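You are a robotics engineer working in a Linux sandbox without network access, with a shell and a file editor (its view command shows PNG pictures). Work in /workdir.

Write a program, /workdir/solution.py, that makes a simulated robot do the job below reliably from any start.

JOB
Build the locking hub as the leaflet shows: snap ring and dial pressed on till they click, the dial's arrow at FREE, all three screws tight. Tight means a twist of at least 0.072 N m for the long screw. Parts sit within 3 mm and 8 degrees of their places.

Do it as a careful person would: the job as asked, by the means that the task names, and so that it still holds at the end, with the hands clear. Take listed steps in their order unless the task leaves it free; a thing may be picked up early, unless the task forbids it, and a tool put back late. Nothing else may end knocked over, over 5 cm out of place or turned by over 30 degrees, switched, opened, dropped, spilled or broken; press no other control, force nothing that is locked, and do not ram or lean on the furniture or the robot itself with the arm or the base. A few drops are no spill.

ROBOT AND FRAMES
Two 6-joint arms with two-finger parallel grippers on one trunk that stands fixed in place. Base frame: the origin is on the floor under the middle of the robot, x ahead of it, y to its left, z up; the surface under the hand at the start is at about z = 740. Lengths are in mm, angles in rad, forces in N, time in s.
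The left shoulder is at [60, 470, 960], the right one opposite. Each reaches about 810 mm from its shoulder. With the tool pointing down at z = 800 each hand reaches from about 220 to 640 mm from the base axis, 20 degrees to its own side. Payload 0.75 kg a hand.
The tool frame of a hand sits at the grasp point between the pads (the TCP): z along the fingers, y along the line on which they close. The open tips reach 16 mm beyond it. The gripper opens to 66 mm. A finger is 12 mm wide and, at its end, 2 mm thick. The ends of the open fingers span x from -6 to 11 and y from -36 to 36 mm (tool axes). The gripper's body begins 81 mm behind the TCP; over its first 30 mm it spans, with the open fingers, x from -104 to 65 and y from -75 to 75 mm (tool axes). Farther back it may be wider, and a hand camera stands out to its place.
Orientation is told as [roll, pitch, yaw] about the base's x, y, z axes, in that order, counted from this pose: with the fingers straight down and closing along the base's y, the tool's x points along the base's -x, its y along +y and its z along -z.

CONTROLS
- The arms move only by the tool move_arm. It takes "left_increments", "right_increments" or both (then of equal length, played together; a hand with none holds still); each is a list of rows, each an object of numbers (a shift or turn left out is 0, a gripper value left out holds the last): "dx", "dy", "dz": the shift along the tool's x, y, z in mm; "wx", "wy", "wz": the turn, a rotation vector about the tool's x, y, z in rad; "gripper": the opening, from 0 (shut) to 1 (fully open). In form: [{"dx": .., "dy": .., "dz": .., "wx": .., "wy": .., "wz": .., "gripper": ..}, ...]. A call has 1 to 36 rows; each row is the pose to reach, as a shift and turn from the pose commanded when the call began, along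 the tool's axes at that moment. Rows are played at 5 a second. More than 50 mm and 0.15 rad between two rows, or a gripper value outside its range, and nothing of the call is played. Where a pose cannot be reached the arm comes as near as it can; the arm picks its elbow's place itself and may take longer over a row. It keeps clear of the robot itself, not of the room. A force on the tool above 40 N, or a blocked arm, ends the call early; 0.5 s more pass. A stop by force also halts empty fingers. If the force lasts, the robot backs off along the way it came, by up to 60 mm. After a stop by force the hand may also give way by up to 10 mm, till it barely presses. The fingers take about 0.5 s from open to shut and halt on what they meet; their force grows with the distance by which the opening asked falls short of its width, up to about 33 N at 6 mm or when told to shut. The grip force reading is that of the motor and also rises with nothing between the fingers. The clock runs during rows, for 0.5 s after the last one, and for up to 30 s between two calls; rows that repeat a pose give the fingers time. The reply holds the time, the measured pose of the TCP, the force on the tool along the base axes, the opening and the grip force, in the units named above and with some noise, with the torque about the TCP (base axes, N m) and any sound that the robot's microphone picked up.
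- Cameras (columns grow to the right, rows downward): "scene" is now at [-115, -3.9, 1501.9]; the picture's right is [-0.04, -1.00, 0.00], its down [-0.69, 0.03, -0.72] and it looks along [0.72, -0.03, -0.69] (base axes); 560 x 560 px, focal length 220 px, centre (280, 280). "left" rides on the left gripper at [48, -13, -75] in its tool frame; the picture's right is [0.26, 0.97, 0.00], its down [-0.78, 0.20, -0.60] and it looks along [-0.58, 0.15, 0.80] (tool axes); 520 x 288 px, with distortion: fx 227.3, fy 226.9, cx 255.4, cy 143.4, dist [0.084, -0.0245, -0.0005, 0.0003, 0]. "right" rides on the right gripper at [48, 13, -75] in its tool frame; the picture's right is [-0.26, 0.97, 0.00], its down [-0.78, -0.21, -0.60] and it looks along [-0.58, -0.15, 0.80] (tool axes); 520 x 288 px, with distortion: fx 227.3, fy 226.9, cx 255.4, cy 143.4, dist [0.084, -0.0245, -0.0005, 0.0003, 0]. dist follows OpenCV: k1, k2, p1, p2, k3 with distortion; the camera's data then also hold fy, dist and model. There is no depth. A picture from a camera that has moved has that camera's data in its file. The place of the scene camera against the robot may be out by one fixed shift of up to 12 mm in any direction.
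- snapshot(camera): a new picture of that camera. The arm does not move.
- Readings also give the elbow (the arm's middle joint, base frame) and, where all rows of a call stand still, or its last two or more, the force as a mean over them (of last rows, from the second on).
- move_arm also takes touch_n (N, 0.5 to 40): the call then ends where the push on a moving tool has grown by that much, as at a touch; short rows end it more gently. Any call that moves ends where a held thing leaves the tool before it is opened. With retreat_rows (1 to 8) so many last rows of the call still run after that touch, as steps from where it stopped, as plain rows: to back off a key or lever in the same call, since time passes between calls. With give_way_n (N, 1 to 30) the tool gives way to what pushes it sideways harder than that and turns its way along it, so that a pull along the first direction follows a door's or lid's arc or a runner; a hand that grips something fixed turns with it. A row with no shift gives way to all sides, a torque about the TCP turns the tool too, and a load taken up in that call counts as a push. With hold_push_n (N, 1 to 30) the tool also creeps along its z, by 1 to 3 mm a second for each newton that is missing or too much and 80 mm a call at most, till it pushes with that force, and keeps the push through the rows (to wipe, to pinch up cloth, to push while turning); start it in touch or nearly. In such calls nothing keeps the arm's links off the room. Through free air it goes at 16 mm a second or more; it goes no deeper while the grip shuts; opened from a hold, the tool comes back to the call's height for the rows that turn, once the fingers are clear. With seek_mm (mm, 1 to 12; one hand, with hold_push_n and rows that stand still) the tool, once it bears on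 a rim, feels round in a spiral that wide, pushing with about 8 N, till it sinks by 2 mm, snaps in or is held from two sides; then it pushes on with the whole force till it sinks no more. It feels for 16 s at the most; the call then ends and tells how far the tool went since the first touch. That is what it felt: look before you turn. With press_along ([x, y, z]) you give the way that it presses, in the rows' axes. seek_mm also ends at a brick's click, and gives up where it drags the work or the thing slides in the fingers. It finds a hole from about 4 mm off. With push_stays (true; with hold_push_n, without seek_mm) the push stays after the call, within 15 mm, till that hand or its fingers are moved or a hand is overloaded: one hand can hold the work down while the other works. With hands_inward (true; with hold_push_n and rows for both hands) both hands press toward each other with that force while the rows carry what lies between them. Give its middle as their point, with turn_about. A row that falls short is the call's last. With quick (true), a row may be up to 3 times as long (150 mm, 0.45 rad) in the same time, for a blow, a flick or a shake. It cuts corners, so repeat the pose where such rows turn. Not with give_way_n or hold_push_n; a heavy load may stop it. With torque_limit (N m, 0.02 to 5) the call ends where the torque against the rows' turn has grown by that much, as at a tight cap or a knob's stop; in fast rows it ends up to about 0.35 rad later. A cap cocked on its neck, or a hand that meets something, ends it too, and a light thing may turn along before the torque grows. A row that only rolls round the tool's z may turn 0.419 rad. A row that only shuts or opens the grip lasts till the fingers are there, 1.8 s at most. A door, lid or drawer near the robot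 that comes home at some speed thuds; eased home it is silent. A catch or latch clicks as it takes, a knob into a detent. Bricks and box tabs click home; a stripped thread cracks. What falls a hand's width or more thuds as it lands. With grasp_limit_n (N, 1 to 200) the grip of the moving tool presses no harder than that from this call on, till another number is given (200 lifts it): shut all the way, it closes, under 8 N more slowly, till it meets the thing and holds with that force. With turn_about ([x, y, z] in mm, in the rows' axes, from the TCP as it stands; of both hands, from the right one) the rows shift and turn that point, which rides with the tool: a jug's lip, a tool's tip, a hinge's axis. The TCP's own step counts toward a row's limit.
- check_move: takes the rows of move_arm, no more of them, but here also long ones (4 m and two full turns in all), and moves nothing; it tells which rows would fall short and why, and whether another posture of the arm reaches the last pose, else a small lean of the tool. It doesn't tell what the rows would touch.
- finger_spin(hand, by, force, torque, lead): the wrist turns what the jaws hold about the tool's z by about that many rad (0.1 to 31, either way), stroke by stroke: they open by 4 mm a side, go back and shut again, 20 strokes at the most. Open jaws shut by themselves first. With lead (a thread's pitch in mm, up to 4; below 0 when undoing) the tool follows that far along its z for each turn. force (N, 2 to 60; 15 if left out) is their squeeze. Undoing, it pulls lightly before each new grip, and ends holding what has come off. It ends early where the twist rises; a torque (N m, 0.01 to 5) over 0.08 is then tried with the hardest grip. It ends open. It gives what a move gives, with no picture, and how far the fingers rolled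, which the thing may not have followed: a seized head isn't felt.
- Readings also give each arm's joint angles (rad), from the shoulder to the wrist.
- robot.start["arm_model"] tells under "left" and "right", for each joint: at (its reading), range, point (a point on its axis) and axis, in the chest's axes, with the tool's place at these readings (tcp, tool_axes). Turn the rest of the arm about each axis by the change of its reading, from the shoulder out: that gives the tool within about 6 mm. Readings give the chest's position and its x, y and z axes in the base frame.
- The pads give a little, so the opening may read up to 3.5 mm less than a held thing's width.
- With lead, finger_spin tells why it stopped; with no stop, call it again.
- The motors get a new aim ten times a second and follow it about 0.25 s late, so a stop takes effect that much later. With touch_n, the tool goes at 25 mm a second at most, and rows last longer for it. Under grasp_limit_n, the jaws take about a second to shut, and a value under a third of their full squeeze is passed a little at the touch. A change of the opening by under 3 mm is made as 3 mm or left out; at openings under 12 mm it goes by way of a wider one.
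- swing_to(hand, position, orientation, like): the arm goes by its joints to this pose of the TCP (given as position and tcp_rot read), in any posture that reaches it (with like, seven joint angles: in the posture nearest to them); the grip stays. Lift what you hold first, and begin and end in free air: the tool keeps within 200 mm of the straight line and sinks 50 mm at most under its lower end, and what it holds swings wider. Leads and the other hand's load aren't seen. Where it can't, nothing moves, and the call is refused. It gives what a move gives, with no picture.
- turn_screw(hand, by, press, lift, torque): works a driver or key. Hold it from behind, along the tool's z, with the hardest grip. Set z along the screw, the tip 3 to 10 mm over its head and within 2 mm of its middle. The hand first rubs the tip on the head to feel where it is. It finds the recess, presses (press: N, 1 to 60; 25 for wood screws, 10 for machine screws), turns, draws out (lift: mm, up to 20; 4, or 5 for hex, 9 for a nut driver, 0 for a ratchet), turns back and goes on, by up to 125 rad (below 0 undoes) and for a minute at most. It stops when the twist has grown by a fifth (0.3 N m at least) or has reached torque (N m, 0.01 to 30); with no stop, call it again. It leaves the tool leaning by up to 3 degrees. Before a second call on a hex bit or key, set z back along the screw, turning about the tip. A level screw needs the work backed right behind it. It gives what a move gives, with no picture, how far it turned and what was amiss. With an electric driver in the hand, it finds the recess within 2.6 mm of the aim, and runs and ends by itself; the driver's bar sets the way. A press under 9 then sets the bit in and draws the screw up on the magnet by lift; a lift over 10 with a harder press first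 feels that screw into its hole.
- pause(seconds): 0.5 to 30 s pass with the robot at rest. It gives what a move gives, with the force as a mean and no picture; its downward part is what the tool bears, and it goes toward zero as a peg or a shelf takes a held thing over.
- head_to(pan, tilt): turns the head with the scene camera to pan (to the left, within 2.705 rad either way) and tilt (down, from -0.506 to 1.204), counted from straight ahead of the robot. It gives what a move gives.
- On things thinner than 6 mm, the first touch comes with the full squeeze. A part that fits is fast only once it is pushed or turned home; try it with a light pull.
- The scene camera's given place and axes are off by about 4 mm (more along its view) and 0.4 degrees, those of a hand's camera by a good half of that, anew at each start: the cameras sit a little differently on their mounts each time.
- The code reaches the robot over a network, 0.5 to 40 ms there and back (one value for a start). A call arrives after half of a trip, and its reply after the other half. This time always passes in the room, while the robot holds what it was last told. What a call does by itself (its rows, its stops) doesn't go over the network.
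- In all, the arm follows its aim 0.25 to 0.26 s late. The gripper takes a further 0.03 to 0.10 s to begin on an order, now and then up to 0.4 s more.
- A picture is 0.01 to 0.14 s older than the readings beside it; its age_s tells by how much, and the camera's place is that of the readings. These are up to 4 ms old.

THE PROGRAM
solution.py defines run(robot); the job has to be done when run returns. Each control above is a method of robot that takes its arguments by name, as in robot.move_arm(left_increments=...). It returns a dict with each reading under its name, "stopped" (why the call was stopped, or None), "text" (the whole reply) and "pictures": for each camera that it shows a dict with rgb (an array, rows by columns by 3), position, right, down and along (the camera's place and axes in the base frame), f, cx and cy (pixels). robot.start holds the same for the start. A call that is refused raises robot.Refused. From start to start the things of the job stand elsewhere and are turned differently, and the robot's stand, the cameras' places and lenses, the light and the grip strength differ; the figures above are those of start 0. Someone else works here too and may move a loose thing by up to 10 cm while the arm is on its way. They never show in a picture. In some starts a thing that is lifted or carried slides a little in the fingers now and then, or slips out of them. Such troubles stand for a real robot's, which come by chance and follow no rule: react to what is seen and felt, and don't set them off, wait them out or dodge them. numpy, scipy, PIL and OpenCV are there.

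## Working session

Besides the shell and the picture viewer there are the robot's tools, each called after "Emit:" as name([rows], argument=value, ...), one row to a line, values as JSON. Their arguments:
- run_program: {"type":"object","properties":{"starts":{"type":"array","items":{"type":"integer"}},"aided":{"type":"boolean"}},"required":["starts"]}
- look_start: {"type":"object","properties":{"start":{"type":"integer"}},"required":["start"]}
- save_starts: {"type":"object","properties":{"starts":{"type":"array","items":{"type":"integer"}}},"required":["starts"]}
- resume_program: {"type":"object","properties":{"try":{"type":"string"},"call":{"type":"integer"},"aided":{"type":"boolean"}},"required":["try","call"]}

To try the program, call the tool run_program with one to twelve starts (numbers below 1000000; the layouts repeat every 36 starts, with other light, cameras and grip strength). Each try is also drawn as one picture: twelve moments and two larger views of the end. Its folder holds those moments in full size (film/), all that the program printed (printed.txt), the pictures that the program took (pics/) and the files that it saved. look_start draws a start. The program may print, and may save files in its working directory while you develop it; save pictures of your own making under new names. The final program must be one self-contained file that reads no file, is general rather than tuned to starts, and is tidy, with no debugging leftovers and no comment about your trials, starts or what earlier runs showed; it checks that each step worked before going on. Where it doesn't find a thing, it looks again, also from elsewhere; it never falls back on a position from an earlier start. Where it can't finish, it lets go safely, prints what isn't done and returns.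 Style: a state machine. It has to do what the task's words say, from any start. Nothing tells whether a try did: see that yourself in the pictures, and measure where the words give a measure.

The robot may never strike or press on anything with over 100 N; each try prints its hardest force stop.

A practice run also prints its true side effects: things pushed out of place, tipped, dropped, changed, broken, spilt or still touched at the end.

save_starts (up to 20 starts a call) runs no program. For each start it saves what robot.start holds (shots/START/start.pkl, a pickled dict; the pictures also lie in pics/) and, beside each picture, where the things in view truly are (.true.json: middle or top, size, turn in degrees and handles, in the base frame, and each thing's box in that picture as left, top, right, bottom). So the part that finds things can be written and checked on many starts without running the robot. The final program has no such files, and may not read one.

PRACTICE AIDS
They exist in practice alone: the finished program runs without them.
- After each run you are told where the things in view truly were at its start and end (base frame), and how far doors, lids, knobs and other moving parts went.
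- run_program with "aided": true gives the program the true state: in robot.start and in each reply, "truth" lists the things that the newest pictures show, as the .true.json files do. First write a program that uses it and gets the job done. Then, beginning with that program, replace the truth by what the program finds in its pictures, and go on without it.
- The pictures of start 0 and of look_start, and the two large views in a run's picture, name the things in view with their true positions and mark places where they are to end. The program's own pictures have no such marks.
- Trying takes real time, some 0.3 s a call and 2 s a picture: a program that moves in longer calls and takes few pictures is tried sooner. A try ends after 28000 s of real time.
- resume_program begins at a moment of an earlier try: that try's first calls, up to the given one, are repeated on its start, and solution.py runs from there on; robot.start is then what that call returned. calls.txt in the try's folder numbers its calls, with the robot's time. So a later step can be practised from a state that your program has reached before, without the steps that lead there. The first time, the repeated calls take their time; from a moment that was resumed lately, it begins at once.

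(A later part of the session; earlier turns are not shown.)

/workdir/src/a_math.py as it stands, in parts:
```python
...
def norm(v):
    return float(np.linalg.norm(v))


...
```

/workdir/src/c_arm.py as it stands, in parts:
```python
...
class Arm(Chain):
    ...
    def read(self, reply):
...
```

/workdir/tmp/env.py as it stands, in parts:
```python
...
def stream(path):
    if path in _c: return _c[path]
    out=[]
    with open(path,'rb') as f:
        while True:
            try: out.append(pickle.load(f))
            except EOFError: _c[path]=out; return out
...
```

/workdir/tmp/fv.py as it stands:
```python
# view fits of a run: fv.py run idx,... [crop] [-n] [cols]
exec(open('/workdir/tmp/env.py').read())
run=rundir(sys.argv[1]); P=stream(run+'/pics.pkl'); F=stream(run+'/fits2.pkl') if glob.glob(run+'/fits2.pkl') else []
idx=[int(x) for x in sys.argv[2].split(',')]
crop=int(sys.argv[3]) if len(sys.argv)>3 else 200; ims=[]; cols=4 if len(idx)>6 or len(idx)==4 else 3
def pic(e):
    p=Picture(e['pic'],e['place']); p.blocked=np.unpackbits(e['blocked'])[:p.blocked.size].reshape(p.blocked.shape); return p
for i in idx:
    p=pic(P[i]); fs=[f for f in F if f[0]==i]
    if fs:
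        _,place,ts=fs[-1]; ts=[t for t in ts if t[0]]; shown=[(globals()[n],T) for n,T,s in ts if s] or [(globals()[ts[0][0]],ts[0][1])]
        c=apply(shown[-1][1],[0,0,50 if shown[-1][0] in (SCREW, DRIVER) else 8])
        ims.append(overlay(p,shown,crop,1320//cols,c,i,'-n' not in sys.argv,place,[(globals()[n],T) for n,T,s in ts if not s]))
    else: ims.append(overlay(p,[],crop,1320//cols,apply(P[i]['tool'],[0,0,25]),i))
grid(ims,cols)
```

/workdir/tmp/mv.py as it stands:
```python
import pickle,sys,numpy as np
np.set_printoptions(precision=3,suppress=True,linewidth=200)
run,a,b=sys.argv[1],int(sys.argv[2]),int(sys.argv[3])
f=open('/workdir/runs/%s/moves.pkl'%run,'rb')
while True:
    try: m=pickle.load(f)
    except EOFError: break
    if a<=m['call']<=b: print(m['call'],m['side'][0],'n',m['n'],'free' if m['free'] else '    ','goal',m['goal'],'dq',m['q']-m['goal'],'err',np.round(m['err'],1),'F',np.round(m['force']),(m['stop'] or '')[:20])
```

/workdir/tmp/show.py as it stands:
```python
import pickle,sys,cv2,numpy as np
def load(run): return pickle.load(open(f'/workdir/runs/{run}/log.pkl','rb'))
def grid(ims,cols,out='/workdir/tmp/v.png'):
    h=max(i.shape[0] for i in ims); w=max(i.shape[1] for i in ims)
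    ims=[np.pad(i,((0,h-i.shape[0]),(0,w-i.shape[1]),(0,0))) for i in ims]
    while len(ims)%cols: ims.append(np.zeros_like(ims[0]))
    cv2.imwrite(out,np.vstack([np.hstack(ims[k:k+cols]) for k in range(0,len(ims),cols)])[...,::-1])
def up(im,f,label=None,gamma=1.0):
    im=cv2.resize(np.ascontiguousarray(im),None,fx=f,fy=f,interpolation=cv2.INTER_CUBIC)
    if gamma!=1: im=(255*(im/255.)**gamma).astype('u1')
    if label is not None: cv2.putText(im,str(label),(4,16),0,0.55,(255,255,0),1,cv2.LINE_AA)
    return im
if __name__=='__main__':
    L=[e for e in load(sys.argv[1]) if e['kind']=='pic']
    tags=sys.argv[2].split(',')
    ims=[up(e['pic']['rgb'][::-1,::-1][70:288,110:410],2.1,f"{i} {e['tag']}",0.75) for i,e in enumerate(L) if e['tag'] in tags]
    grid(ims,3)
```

View /workdir/tmp/v.png

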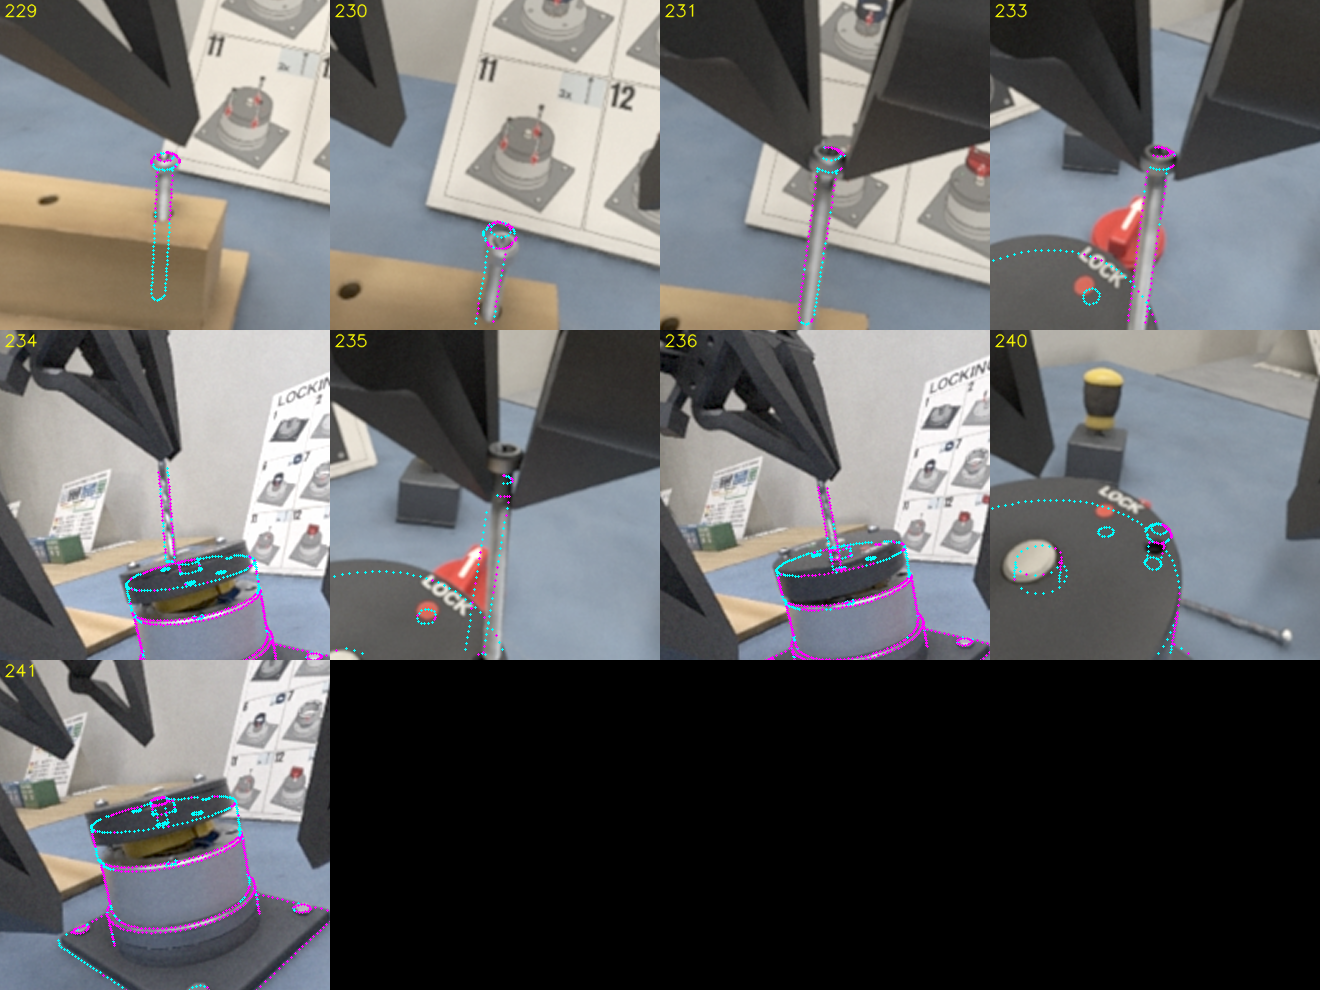

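```bash
cd /workdir; awk '/^== c9/{f=1} /^== c12/{f=0} f' runs/061_start161/dbg.txt | grep -v "calibrated\|  hub \|approach\|stroke\| expected\|fixtures\|fall short\|step pull" | cut -c1-220 | head -130
```

```text
== c9 call 614 t 738 real 1459
PLAN hub cover right worth 1.35 at [574. -43. 740.] tilt 0.00 lean 0.54 heading 35 turn 20 [ 575. -130.] True t 738
  first pic 153 score 0.14 [ -5.6 -18.6   2.    0.1  -0.1  18. ] TRUE 601 -98 z740..760 yaw 44 tilt 0
TROUBLE Trouble the hub cover is not where it was in close_in setbacks 0 t 753
 sought hub cover 0.89 0 (array([602., -98., 740.]), 0) TRUE 601 -98 z740..760 yaw 44 tilt 0
PLAN hub cover right worth 1.57 at [602. -98. 740.] tilt 0.00 lean 0.35 heading 24 turn 0 None False t 842
  first pic 186 score 0.88 [-0.4  0.5 -0.3 -0.3 -0.3 -0.1] TRUE 601 -98 z740..760 yaw 44 tilt 0
  second pic 187 score [0.83 0.71] [-2.1  0.5 -1.7  0.4  0.2 -0. ] [599.92 -99.42 738.13]
  miss (0, 0, -8.0) [ 0.59 -0.15  1.07]
  miss (-4.0, 0, -9.0) [ 0.66 -0.25  0.35]
  miss (-3.0, -2.5, -9.0) [ 0.86 -0.49  0.35]
  miss (-3.0, 2.5, -9.0) [ 0.55 -0.18  0.45]
  miss (3.0, 0, -9.0) [ 1.06 -0.09  0.33]
  width 41.0 force 30.8
  hand pics [188] part [0.71] hub [] w 39.0 slid [  6.3  -1.8   2.5  -4.4 -13.5  -1.2]
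MISTURN -10
== h9 call 743 t 879 real 1632
  hand pics [190, 191] part [0.77 0.78] hub [0.92 0.79 0.42 0.61 0.   0.58 0.05 0.55] w 39.0 slid [ 0.5 -0.  -0.2  0.7 -1.   0.4]
    off [ 0.6 -1.8 59.6  1.  -1.2  0.5] cams [ 0.   0.  -1.3  0.4 -0.2  0. ] [ 0.5 -0.4  0.4 -0.  -0.  -0.1] TRUE 446 -64 z828..850 yaw -10 tilt 1
  hand pics [192, 193] part [0.8  0.78] hub [0.89 0.8  0.26 0.55 0.   0.   0.05 0.03] w 39.0 slid [ 0.  -0.1 -0.  -0.2  0.1 -0.1]
    off [ 0.6 -0.7 47.2 -0.1  0.3 -0.1] cams [-0.1 -0.4 -0.6  0.2  0.  -0. ] [-0.4  0.1 -0.  -0.   0.  -0. ] TRUE 446 -63 z816..839 yaw -10 tilt 2
  hand pics [194, 195] part [0.81 0.79] hub [0.9  0.78 0.21 0.56 0.   0.08 0.15 0.03] w 39.0 slid [-0.   0.  -0.  -0.3 -0.1 -0.1]
    off [-0.1 -0.5 48.7 -0.3 -0.2 -0. ] cams [ 0.1 -0.3  0.   0.1 -0.1 -0. ] [-0.1 -0.1  0.1 -0.   0.  -0. ] TRUE 446 -62 z818..840 yaw -10 tilt 2
== i9 call 760 t 899 real 1679
  inspect pics [196, 197] part [0.78 0.71] hub [0.95 0.8  0.69 0.53 0.   0.   0.61 0.91] off [ -0.2  -2.2   6.2   1.8  -0.  -12.2] TRUE 446 -65 z810..830 yaw -12 tilt 0
== n9 call 767 t 905 real 1691
  JUDGE not seated [  0.   -2.1   6.1   1.8  -0.  -12.2]
    push 0 [ 0.08 -0.26 -2.7 ] F [ 1. -0.  3.] w 0.0 
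    push 0 [ 0.78 -0.84 -7.49] F [-3. -1.  2.] w 0.0 
    push 0 [ 0.82 -1.02 -7.96] F [-3.  1.  7.] w 0.0 
    push 3 [ 1.24 -1.11 -8.31] F [3. 1. 9.] w 0.0 
ALIGN error -12.2 hole [37.5  0.  20. ] heading -0 lean 0.48 miss [ 1.66  0.04 -8.31]
  inspect pics [198, 199] part [0.76 0.72] hub [0.94 0.81 0.6  0.49 0.   0.   0.83 0.92] off [-0.7 -0.1  6.1  1.7 -0.5 -2.2] TRUE 445 -64 z810..830 yaw -3 tilt 0
== n9 call 799 t 942 real 1842
  JUDGE not seated [-0.5 -0.6  6.1  1.7 -0.5 -2.2]
    push 0 [ 0.55  0.06 -3.47] F [-7. -3.  1.] w 0.0 
    push 0 [ 0.96  0.22 -7.18] F [ 0. -0.  3.] w 0.0 
    push 0 [ 0.74 -0.07 -8.45] F [0. 0. 6.] w 0.0 
    push 3 [ 0.74 -0.07 -8.55] F [-0. -0.  8.] w 0.0 
ALIGN error -2.2 hole [37.5  0.  20. ] heading -0 lean 0.66 miss [ 0.58  0.46 -8.55]
  inspect pics [200, 201] part [0.73 0.81] hub [0.94 0.82 0.57 0.31 0.   0.   0.94 0.79] off [-0.4 -0.2 -0.1  1.9 -0.5  2.4] TRUE 445 -63 z804..824 yaw 2 tilt 0
== n9 call 825 t 974 real 2010
== c10 call 825 t 974 real 2010
PLAN long screw left worth 2.08 at [600. 133. 752.] tilt 0.00 lean 0.66 heading 15 turn 280 None False t 974
  first pic 202 score 0.67 [ 4.5  6.   0.6 -0.  -0.  -0. ] TRUE 598 135 z752..816 yaw 5 tilt 0
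  second pic 203 score [0.7  0.22] [-1.6 -1.5  1.3 -0.  -0.  -0.1] [602.28 137.88 753.97]
TROUBLE Trouble the two views of the long screw do not agree in close_in setbacks 0 t 992
PLAN long screw left worth 2.22 at [604. 140. 752.] tilt 0.00 lean 0.66 heading -65 turn 0 None False t 998
  first pic 204 score 0.66 [-6.1 -8.7 -0.1 -0.  -0.  -0. ] TRUE 598 135 z752..816 yaw 5 tilt 0
PLAN long screw left worth 2.39 at [598. 130. 752.] tilt 0.00 lean 0.66 heading 5 turn 330 None False t 1004
  first pic 205 score 0.61 [ 3.6  6.1  0.7  0.1  0.1 -0. ] TRUE 598 135 z752..816 yaw 5 tilt 0
  second pic 206 score [0.59 0.65] [-2.  -1.8  1.3  0.   0.   0.2] [599.72 134.84 753.97]
  miss [-0.02  0.63  0.27]
  width 8.2 force 30.9
  hand pics [207] part [0.68] hub [] w 8.2 slid [-2.6 -0.7  0.9 -0.8  1.8 -0. ]
== h10 call 856 t 1024 real 2061
  hand pics [209, 210] part [0.77 0.67] hub [0.   0.78 0.   0.62 0.   0.   0.   0.93 0.   0.8 ] w 8.2 slid [ 1.9 -0.   0.3 -0.1 -1.9 -0. ]
    off [ 2.6  0.2 64.4  0.1 -1.8  0.1] cams [ 0.1  0.1  0.4 -0.  -0.   0. ] [ 0.8  0.2  0.5  0.1 -0.   0. ] TRUE 483 -62 z832..896 yaw -31 tilt 2
  hand pics [211, 212] part [0.81 0.62] hub [0.   0.77 0.   0.7  0.   0.   0.   0.79 0.7  0.79] w 8.2 slid [-0.1 -0.2 -0.2 -0.2  0.3 -0. ]
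    off [-0.4  0.9 49.7  0.2  0.5  0.5] cams [ 0.5  0.8  0.1 -0.  -0.   0. ] [-0.3 -0.  -0.2  0.1  0.  -0. ] TRUE 482 -61 z817..881 yaw -30 tilt 1
    push 0 [-0.18  0.64 39.91] F [3. 1. 2.] w 8.2 
  hand pics [213, 214] part [0.81 0.75] hub [0.   0.78 0.   0.7  0.   0.   0.   0.82 0.68 0.77] w 8.2 slid [ 0.3  0.2  0.1  0.1 -0.3 -0. ]
    off [-0.6  1.8 41.8  0.4 -0.3  0.3] cams [-0.3  0.7 -0.2 -0.  -0.  -0. ] [-0.2  0.2  0.1  0.   0.  -0. ] TRUE 483 -64 z809..874 yaw -31 tilt 1
    push 0 [ 1.57  1.06 32.26] F [ 2. -1.  2.] w 8.2 
    push 0 [ 1.04  0.92 25.87] F [-1. -0.  2.] w 8.2 
    push 0 [ 0.57  1.07 20.4 ] F [1. 0. 3.] w 8.2 
    push 0 [ 0.68  1.05 15.41] F [0. 0. 2.] w 8.2 
    push 0 [-0.81  1.2   7.72] F [-4.  0.  2.] w 8.2 
    push 0 [0.88 2.07 2.15] F [-0. -0.  3.] w 7.8 
  inspect pics [215, 216] part [0.34 0.57] hub [0.   0.77 0.   0.6  0.   0.   0.06 0.8  0.75 0.79] off [-0.1  0.4  4.  -0.  -0.1 -0. ] TRUE 482 -64 z769..833 yaw 15 tilt 0
== n10 call 887 t 1056 real 2160
== c11 call 887 t 1056 real 2160
PLAN long screw left worth 2.24 at [596. 174. 752.] tilt 0.00 lean 0.35 heading -66 turn 0 None False t 1056
  first pic 217 score 0.68 [-2.6 -2.6  2.3 -0.1  0.2  0. ] TRUE 594 175 z752..816 yaw 5 tilt 0
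  second pic 218 score [0.68 0.64] [ 0.4  2.6  2.2  0.1 -0.2  0.1] [593.72 174.18 756.49]
  miss [-0.26 -0.24 -0.19]
  width 7.8 force 30.9
  hand pics [219] part [0.78] hub [] w 7.8 slid [ 0.8 -0.  -0.5  0.1 -0.5  0. ]
== h11 call 901 t 1076 real 2183
  hand pics [221, 222] part [0.81 0.84] hub [0.95 0.76 0.47 0.61 0.   0.   0.65 0.59 0.72 0.66] w 7.8 slid [ 0.1 -0.4 -1.1  0.2  0.   0. ]
    off [ 2.2  0.2 68.1 -0.1 -0.4 -0. ] cams [-0.2 -0.2 -0.1 -0.   0.1  0.1] [-0.8  1.1 -0.6  0.  -0.   0. ] TRUE 423 -36 z837..901 yaw 0 tilt 1
  hand pics [223, 224] part [0.82 0.76] hub [0.94 0.8  0.51 0.59 0.   0.   0.78 0.58 0.7  0.64] w 7.8 slid [-0.9  2.  -0.6  2.6  1.1 -0. ]
    off [-1.9  2.2 48.4  1.9  1.1  0.2] cams [-0.4  0.1  0.  -0.  -0.1  0.1] [ 0.  -0.2  0.4  0.   0.   0. ] TRUE 421 -35 z818..882 yaw 1 tilt 1
    push 0 [ 0.12 -0.76 42.09] F [13.  0. -2.] w 7.8 
  hand pics [225, 226] part [0.79 0.73] hub [0.95 0.79 0.51 0.62 0.   0.   0.7  0.6  0.69 0.63] w 7.8 slid [-0.4  0.4  0.3  0.   0.2  0. ]
    off [-0.1  0.1 42.6 -0.1  0.2  0.2] cams [ 0.7 -0.4 -0.4 -0.  -0.1  0. ] [-0.2  0.1 -0.   0.   0.   0. ] TRUE 422 -36 z812..876 yaw 1 tilt 2
    push 0 [ 0.61  0.03 41.39] F [ 6. -0. -1.] w 7.8 
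    push 3 [ 0.1   0.14 39.59] F [10.  0. -1.] w 7.8 
    push 0 [ 1.09  0.32 37.69] F [ 1. -0.  3.] w 7.8 
    push 3 [-3.2  -0.18 32.42] F [-9. -0.  0.] w 7.8 
    push 0 [ 1.31 -0.1  30.69] F [ 0. -0.  2.] w 7.8 
    push 3 [-1.94 -0.21 27.41] F [-5. -0. -0.] w 7.8 
    push 0 [ 0.37  0.46 24.21] F [-2.  0.  2.] w 7.8 
    push 0 [ 1.25 -0.03 23.  ] F [-0. -1.  2.] w 7.8 
    push 3 [-3.22 -0.07 18.44] F [-8. -0.  1.] w 7.8 
    push 0 [ 1.03  0.11 17.61] F [0. 0. 3.] w 7.8 
    push 3 [-2.55  0.21 13.23] F [-6. -0.  1.] w 7.8 
    push 0 [-0.26  0.69  8.53] F [-2. -0.  1.] w 7.8 
    push 0 [0.94 0.34 6.91] F [-0. -0.  2.] w 7.8 
    push 3 [-1.78 -0.16  2.83] F [-3. -0.  2.] w 7.8 
  inspect pics [227, 228] part [0.7  0.51] hub [0.86 0.79 0.44 0.7  0.   0.   0.36 0.26 0.32 0.26] off [ 0.2  0.3  6.3 -1.6 -0.6 -0. ] TRUE 421 -31 z771..835 yaw 3 tilt 0
== n11 call 941 t 1118 real 2339
```

```bash
cd /workdir; python3 tmp/fv.py 061_start161 215,216,221,222,225,226,227,228; python3 - <<'E'
exec(open('/workdir/tmp/env.py').read())
P=stream('runs/061_start161/pics.pkl')
for i in (200,209,215,221,223,225,227,228,233,235,240,245,251):
    print(i,P[i]['call'],[(t['name'],[round(c) for c in t['centre']],round(t['yaw']),t['tilt']) for t in P[i]['truth'] if 'cover' in t['name'] or 'screw' in t['name'] and 'long' in t['name'] or 'cam' in t['name'] or 'clutch' in t['name']])
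E
```

```text
200 824 [('clutch ring', [445, -64, 803], 91, 0), ('nylon cam', [445, -64, 818], 65, 0), ('hub cover', [445, -63, 814], -88, 0), ('long screw', [601, 95, 784], -85, 0), ('long screw holder', [598, 135, 766], -85, 0)]
209 863 [('clutch ring', [445, -64, 803], 91, 0), ('nylon cam', [445, -64, 818], 65, 0), ('hub cover', [445, -63, 814], -88, 0), ('long screw', [594, 175, 784], -85, 0), ('long screw', [483, -62, 864], -121, 2), ('long screw', [601, 95, 784], -85, 0), ('long screw holder', [598, 135, 766], -85, 0)]
215 886 [('clutch ring', [445, -64, 803], 91, 0), ('nylon cam', [445, -64, 818], 65, 0), ('hub cover', [445, -65, 814], -90, 0), ('long screw', [594, 175, 784], -85, 0), ('long screw', [482, -64, 801], -75, 0), ('long screw', [601, 95, 784], -85, 0), ('long screw holder', [598, 135, 766], -85, 0)]
221 908 [('clutch ring', [445, -64, 803], 91, 0), ('nylon cam', [445, -64, 818], 65, 0), ('hub cover', [445, -65, 814], -90, 0), ('long screw', [423, -36, 869], -90, 1), ('long screw', [482, -64, 801], -75, 0), ('long screw holder', [598, 135, 766], -85, 0)]
223 914 [('clutch ring', [445, -64, 803], 91, 0), ('nylon cam', [445, -64, 818], 65, 0), ('hub cover', [445, -65, 814], -90, 0), ('long screw', [421, -35, 850], -89, 1), ('long screw', [482, -64, 801], -75, 0), ('long screw holder', [598, 135, 766], -85, 0)]
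225 918 [('clutch ring', [445, -64, 803], 91, 0), ('nylon cam', [445, -64, 818], 65, 0), ('hub cover', [445, -65, 814], -90, 0), ('long screw', [422, -36, 844], -89, 2), ('long screw', [482, -64, 801], -75, 0), ('long screw holder', [598, 135, 766], -85, 0)]
227 940 [('clutch ring', [444, -64, 809], 88, 13), ('nylon cam', [444, -61, 824], 63, 13), ('hub cover', [444, -61, 823], -93, 7), ('long screw', [421, -31, 803], -87, 0), ('long screw', [482, -64, 805], -63, 5), ('long screw holder', [598, 135, 766], -85, 0)]
228 941 [('clutch ring', [444, -64, 809], 88, 13), ('nylon cam', [444, -61, 824], 63, 13), ('hub cover', [444, -61, 823], -93, 7), ('long screw', [421, -31, 803], -87, 0), ('long screw', [482, -64, 805], -63, 5), ('long screw', [601, 95, 784], -85, 0), ('long screw holder', [598, 135, 766], -85, 0)]
233 962 [('clutch ring', [444, -64, 809], 88, 15), ('nylon cam', [444, -61, 825], 63, 14), ('hub cover', [444, -61, 824], -93, 8), ('long screw', [421, -31, 803], -87, 0), ('long screw', [482, -64, 807], -63, 5), ('long screw', [420, -87, 871], -150, 5), ('long screw holder', [597, 135, 766], -86, 0)]
235 972 [('clutch ring', [445, -64, 806], 89, 8), ('nylon cam', [444, -63, 822], 64, 7), ('hub cover', [444, -62, 821], -92, 4), ('long screw', [421, -31, 803], -87, 1), ('long screw', [482, -64, 805], -61, 4), ('long screw', [419, -91, 861], -143, 5), ('long screw holder', [597, 135, 766], -86, 0)]
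240 998 [('clutch ring', [444, -63, 809], 88, 15), ('nylon cam', [444, -60, 825], 64, 14), ('hub cover', [444, -60, 825], -93, 7), ('long screw', [421, -30, 804], -87, 0), ('long screw', [482, -63, 807], -63, 5), ('long screw', [405, -174, 743], 106, 87), ('long screw holder', [597, 135, 766], -86, 0)]
245 1066 [('clutch ring', [445, -65, 803], 90, 0), ('nylon cam', [445, -66, 818], 65, 0), ('hub cover', [444, -65, 814], -90, 0), ('long screw', [421, -36, 801], -69, 0), ('long screw', [483, -65, 796], -73, 0), ('long screw', [405, -174, 743], 106, 87), ('long screw holder', [597, 135, 766], -86, 0)]
251 1148 [('clutch ring', [444, -65, 803], 90, 0), ('nylon cam', [444, -66, 818], 65, 0), ('hub cover', [444, -65, 814], -90, 0), ('long screw', [421, -36, 796], 20, 0), ('long screw', [483, -65, 796], -76, 0), ('long screw', [405, -174, 743], 106, 87), ('long screw holder', [597, 135, 766], -86, 0)]
```

View /workdir/tmp/v.png

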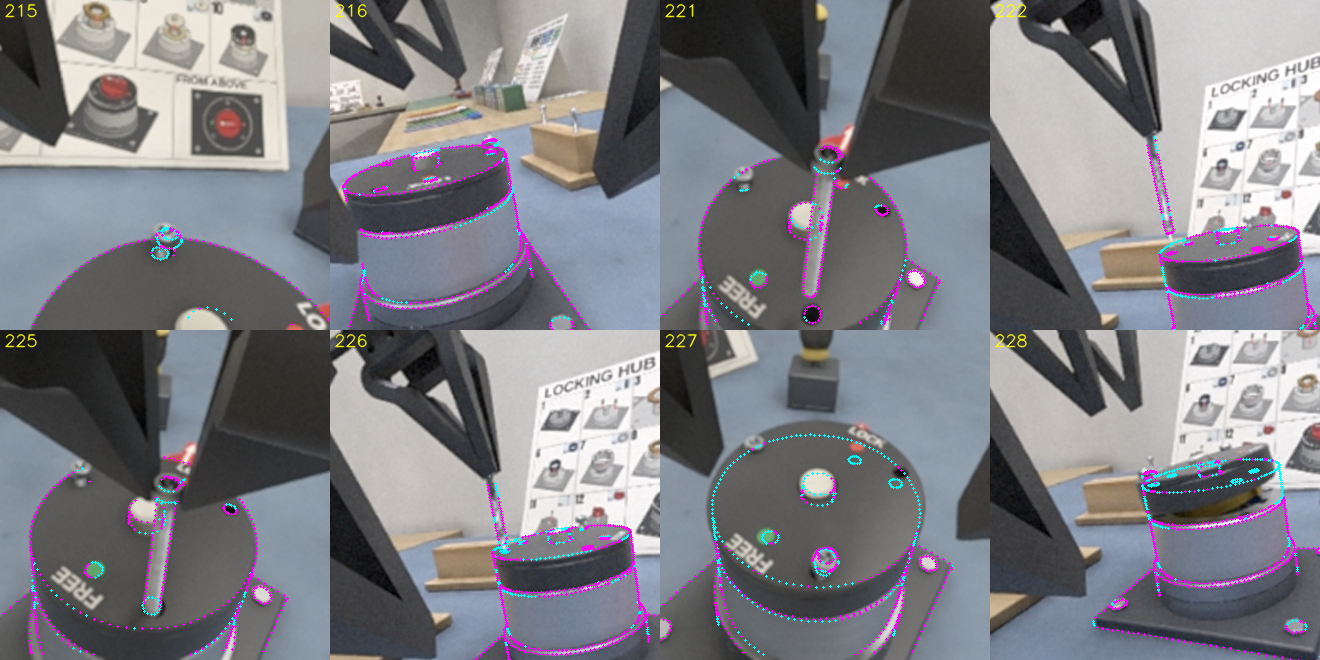

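```bash
cd /workdir; python3 - <<'E'
exec(open('/workdir/tmp/env.py').read())
P=stream('runs/061_start161/pics.pkl')
for i in (225,227,233,240,245):
    print(i,P[i]['call'])
    for t in P[i]['truth']:
        if norm(np.array(t['centre'][:2])-[445,-64])<60: print('   ',t['name'],t['centre'],t['foot_top_z'],round(t['yaw']),t['tilt'])
E
python3 tmp/mv.py 061_start161 918 940 | cut -c1-200; sed -n 920,942p runs/061_start161/calls.txt | cut -c1-200
```

```text
225 918
    bronze thrust washer [445.0, -65.0, 772.0] [770.0, 774.0] -42 0
    drive gear [445.0, -65.0, 784.0] [774.0, 794.0] -89 0
    return spring [447.0, -65.0, 783.0] [770.0, 796.0] -141 0
    hub body [445.0, -65.0, 787.0] [770.0, 804.0] -89 0
    clutch ring [445.0, -64.0, 803.0] [796.0, 810.0] 91 0
    nylon cam [445.0, -64.0, 818.0] [805.0, 831.0] 65 0
    hub cover [445.0, -65.0, 814.0] [804.0, 824.0] -90 0
    snap ring [445.0, -65.0, 798.0] [795.0, 801.0] 3 0
    long screw [422.0, -36.0, 844.0] [812.0, 876.0] -89 2
    long screw [482.0, -64.0, 801.0] [769.0, 833.0] -75 0
227 940
    bronze thrust washer [445.0, -65.0, 772.0] [770.0, 774.0] -42 0
    drive gear [445.0, -65.0, 784.0] [774.0, 794.0] -89 0
    return spring [447.0, -65.0, 783.0] [770.0, 796.0] -141 0
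    hub body [445.0, -65.0, 787.0] [770.0, 804.0] -90 0
    clutch ring [444.0, -64.0, 809.0] [793.0, 825.0] 88 13
    nylon cam [444.0, -61.0, 824.0] [802.0, 845.0] 63 13
    hub cover [444.0, -61.0, 823.0] [807.0, 839.0] -93 7
    snap ring [445.0, -65.0, 798.0] [795.0, 801.0] 3 0
    long screw [421.0, -31.0, 803.0] [771.0, 835.0] -87 0
    long screw [482.0, -64.0, 805.0] [773.0, 838.0] -63 5
233 962
    bronze thrust washer [445.0, -65.0, 772.0] [770.0, 774.0] -42 0
    drive gear [445.0, -65.0, 784.0] [774.0, 794.0] -89 0
    return spring [447.0, -65.0, 783.0] [770.0, 796.0] -141 0
    hub body [445.0, -65.0, 787.0] [770.0, 804.0] -90 0
    clutch ring [444.0, -64.0, 809.0] [793.0, 826.0] 88 15
    nylon cam [444.0, -61.0, 825.0] [803.0, 847.0] 63 14
    hub cover [444.0, -61.0, 824.0] [808.0, 840.0] -93 8
    snap ring [445.0, -65.0, 798.0] [795.0, 801.0] 3 0
    long screw [421.0, -31.0, 803.0] [771.0, 835.0] -87 0
    long screw [482.0, -64.0, 807.0] [774.0, 839.0] -63 5
    long screw [420.0, -87.0, 871.0] [839.0, 903.0] -150 5
240 998
    bronze thrust washer [445.0, -65.0, 772.0] [770.0, 774.0] -42 0
    drive gear [445.0, -65.0, 784.0] [774.0, 794.0] -89 0
    return spring [447.0, -65.0, 783.0] [770.0, 796.0] -141 0
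    hub body [445.0, -65.0, 787.0] [770.0, 804.0] -90 0
    clutch ring [444.0, -63.0, 809.0] [793.0, 825.0] 88 15
    nylon cam [444.0, -60.0, 825.0] [803.0, 846.0] 64 14
    hub cover [444.0, -60.0, 825.0] [809.0, 840.0] -93 7
    snap ring [445.0, -65.0, 798.0] [795.0, 801.0] 3 0
    long screw [421.0, -30.0, 804.0] [772.0, 836.0] -87 0
    long screw [482.0, -63.0, 807.0] [775.0, 840.0] -63 5
245 1066
    bronze thrust washer [445.0, -65.0, 772.0] [770.0, 774.0] -42 0
    drive gear [445.0, -65.0, 784.0] [774.0, 794.0] -89 0
    return spring [446.0, -66.0, 783.0] [770.0, 796.0] -142 0
    hub body [445.0, -65.0, 787.0] [770.0, 804.0] -90 0
    clutch ring [445.0, -65.0, 803.0] [796.0, 810.0] 90 0
    nylon cam [445.0, -66.0, 818.0] [805.0, 831.0] 65 0
    hub cover [444.0, -65.0, 814.0] [804.0, 824.0] -90 0
    snap ring [445.0, -65.0, 798.0] [795.0, 801.0] 3 0
    long screw [421.0, -36.0, 801.0] [769.0, 833.0] -69 0
    long screw [483.0, -65.0, 796.0] [764.0, 828.0] -73 0
920 l n 4      goal [ 0.908  0.77   1.036  0.166  0.937 -0.379] dq [-0.001 -0.006 -0.002  0.002  0.003  0.006] err [ 0.4 -0.1  4.3] F [ 7. -9. -1.] 
921 l n 1      goal [ 0.908  0.772  1.038  0.166  0.933 -0.38 ] dq [-0.001 -0.008 -0.004  0.     0.007  0.01 ] err [ 0.4 -0.1  6.1] F [ 3. -4. -1.] 
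923 l n 3      goal [ 0.908  0.773  1.041  0.167  0.928 -0.381] dq [-0.001 -0.01   0.007  0.001 -0.008  0.006] err [0.6 0.  4.1] F [ 0. -1.  3.] 
925 l n 5      goal [ 0.908  0.781  1.051  0.169  0.911 -0.384] dq [-0.002 -0.008  0.004  0.005 -0.005  0.003] err [ 0.6 -0.3  4.2] F [-0. -0.  2.] 
927 l n 4      goal [ 0.908  0.787  1.058  0.17   0.898 -0.387] dq [-0.002 -0.004 -0.001  0.003  0.003  0.002] err [0.7 0.3 2.8] F [-1.  2.  2.] 
928 l n 2      goal [ 0.908  0.79   1.062  0.171  0.891 -0.388] dq [-0.001 -0.007 -0.002  0.003  0.002  0.005] err [ 0.7 -0.4  4.8] F [-1. -0.  2.] 
930 l n 4      goal [ 0.908  0.797  1.069  0.173  0.877 -0.391] dq [-0.003 -0.009  0.002  0.009  0.    -0.003] err [0.8 0.  5.1] F [0. 0. 3.] 
932 l n 4      goal [ 0.908  0.804  1.075  0.175  0.865 -0.394] dq [-0.003  0.    -0.006  0.004  0.009  0.001] err [0.8 0.6 1.3] F [-1.  1.  1.] 
933 l n 2      goal [ 0.908  0.81   1.079  0.176  0.854 -0.396] dq [-0.002 -0.006 -0.003  0.004  0.004  0.001] err [ 0.9 -0.1  4.4] F [-0.  0.  2.] 
937 l n 4 free goal [ 0.905  0.78   1.066  0.177  0.898 -0.384] dq [-0.    -0.001  0.003  0.003 -0.003  0.002] err [-0.3 -0.1  0.1] F [ 1. -2. -4.] 
939 l n 3 free goal [ 0.912  0.747  1.048  0.128  0.998 -0.354] dq [-0.002 -0.006  0.004  0.002 -0.005 -0.002] err [0.8 0.1 2.5] F [ 2. -2. -4.] 
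920 1098.6 s move_arm
921 1099.3 s move_arm
922 1100.2 s move_arm
923 1101.3 s move_arm
924 1102.2 s move_arm
925 1103.7 s move_arm
926 1104.6 s move_arm
927 1105.9 s move_arm
928 1106.8 s move_arm
929 1107.8 s move_arm
930 1109.1 s move_arm
931 1110.0 s move_arm
932 1111.5 s move_arm
933 1112.4 s move_arm
934 1113.4 s move_arm
935 1114.3 s move_arm
936 1115.4 s move_arm
937 1116.7 s move_arm
938 1116.7 s check_move
939 1117.9 s move_arm
940 1117.9 s snapshot
941 1118.0 s snapshot
942 1119.5 s check_move
```

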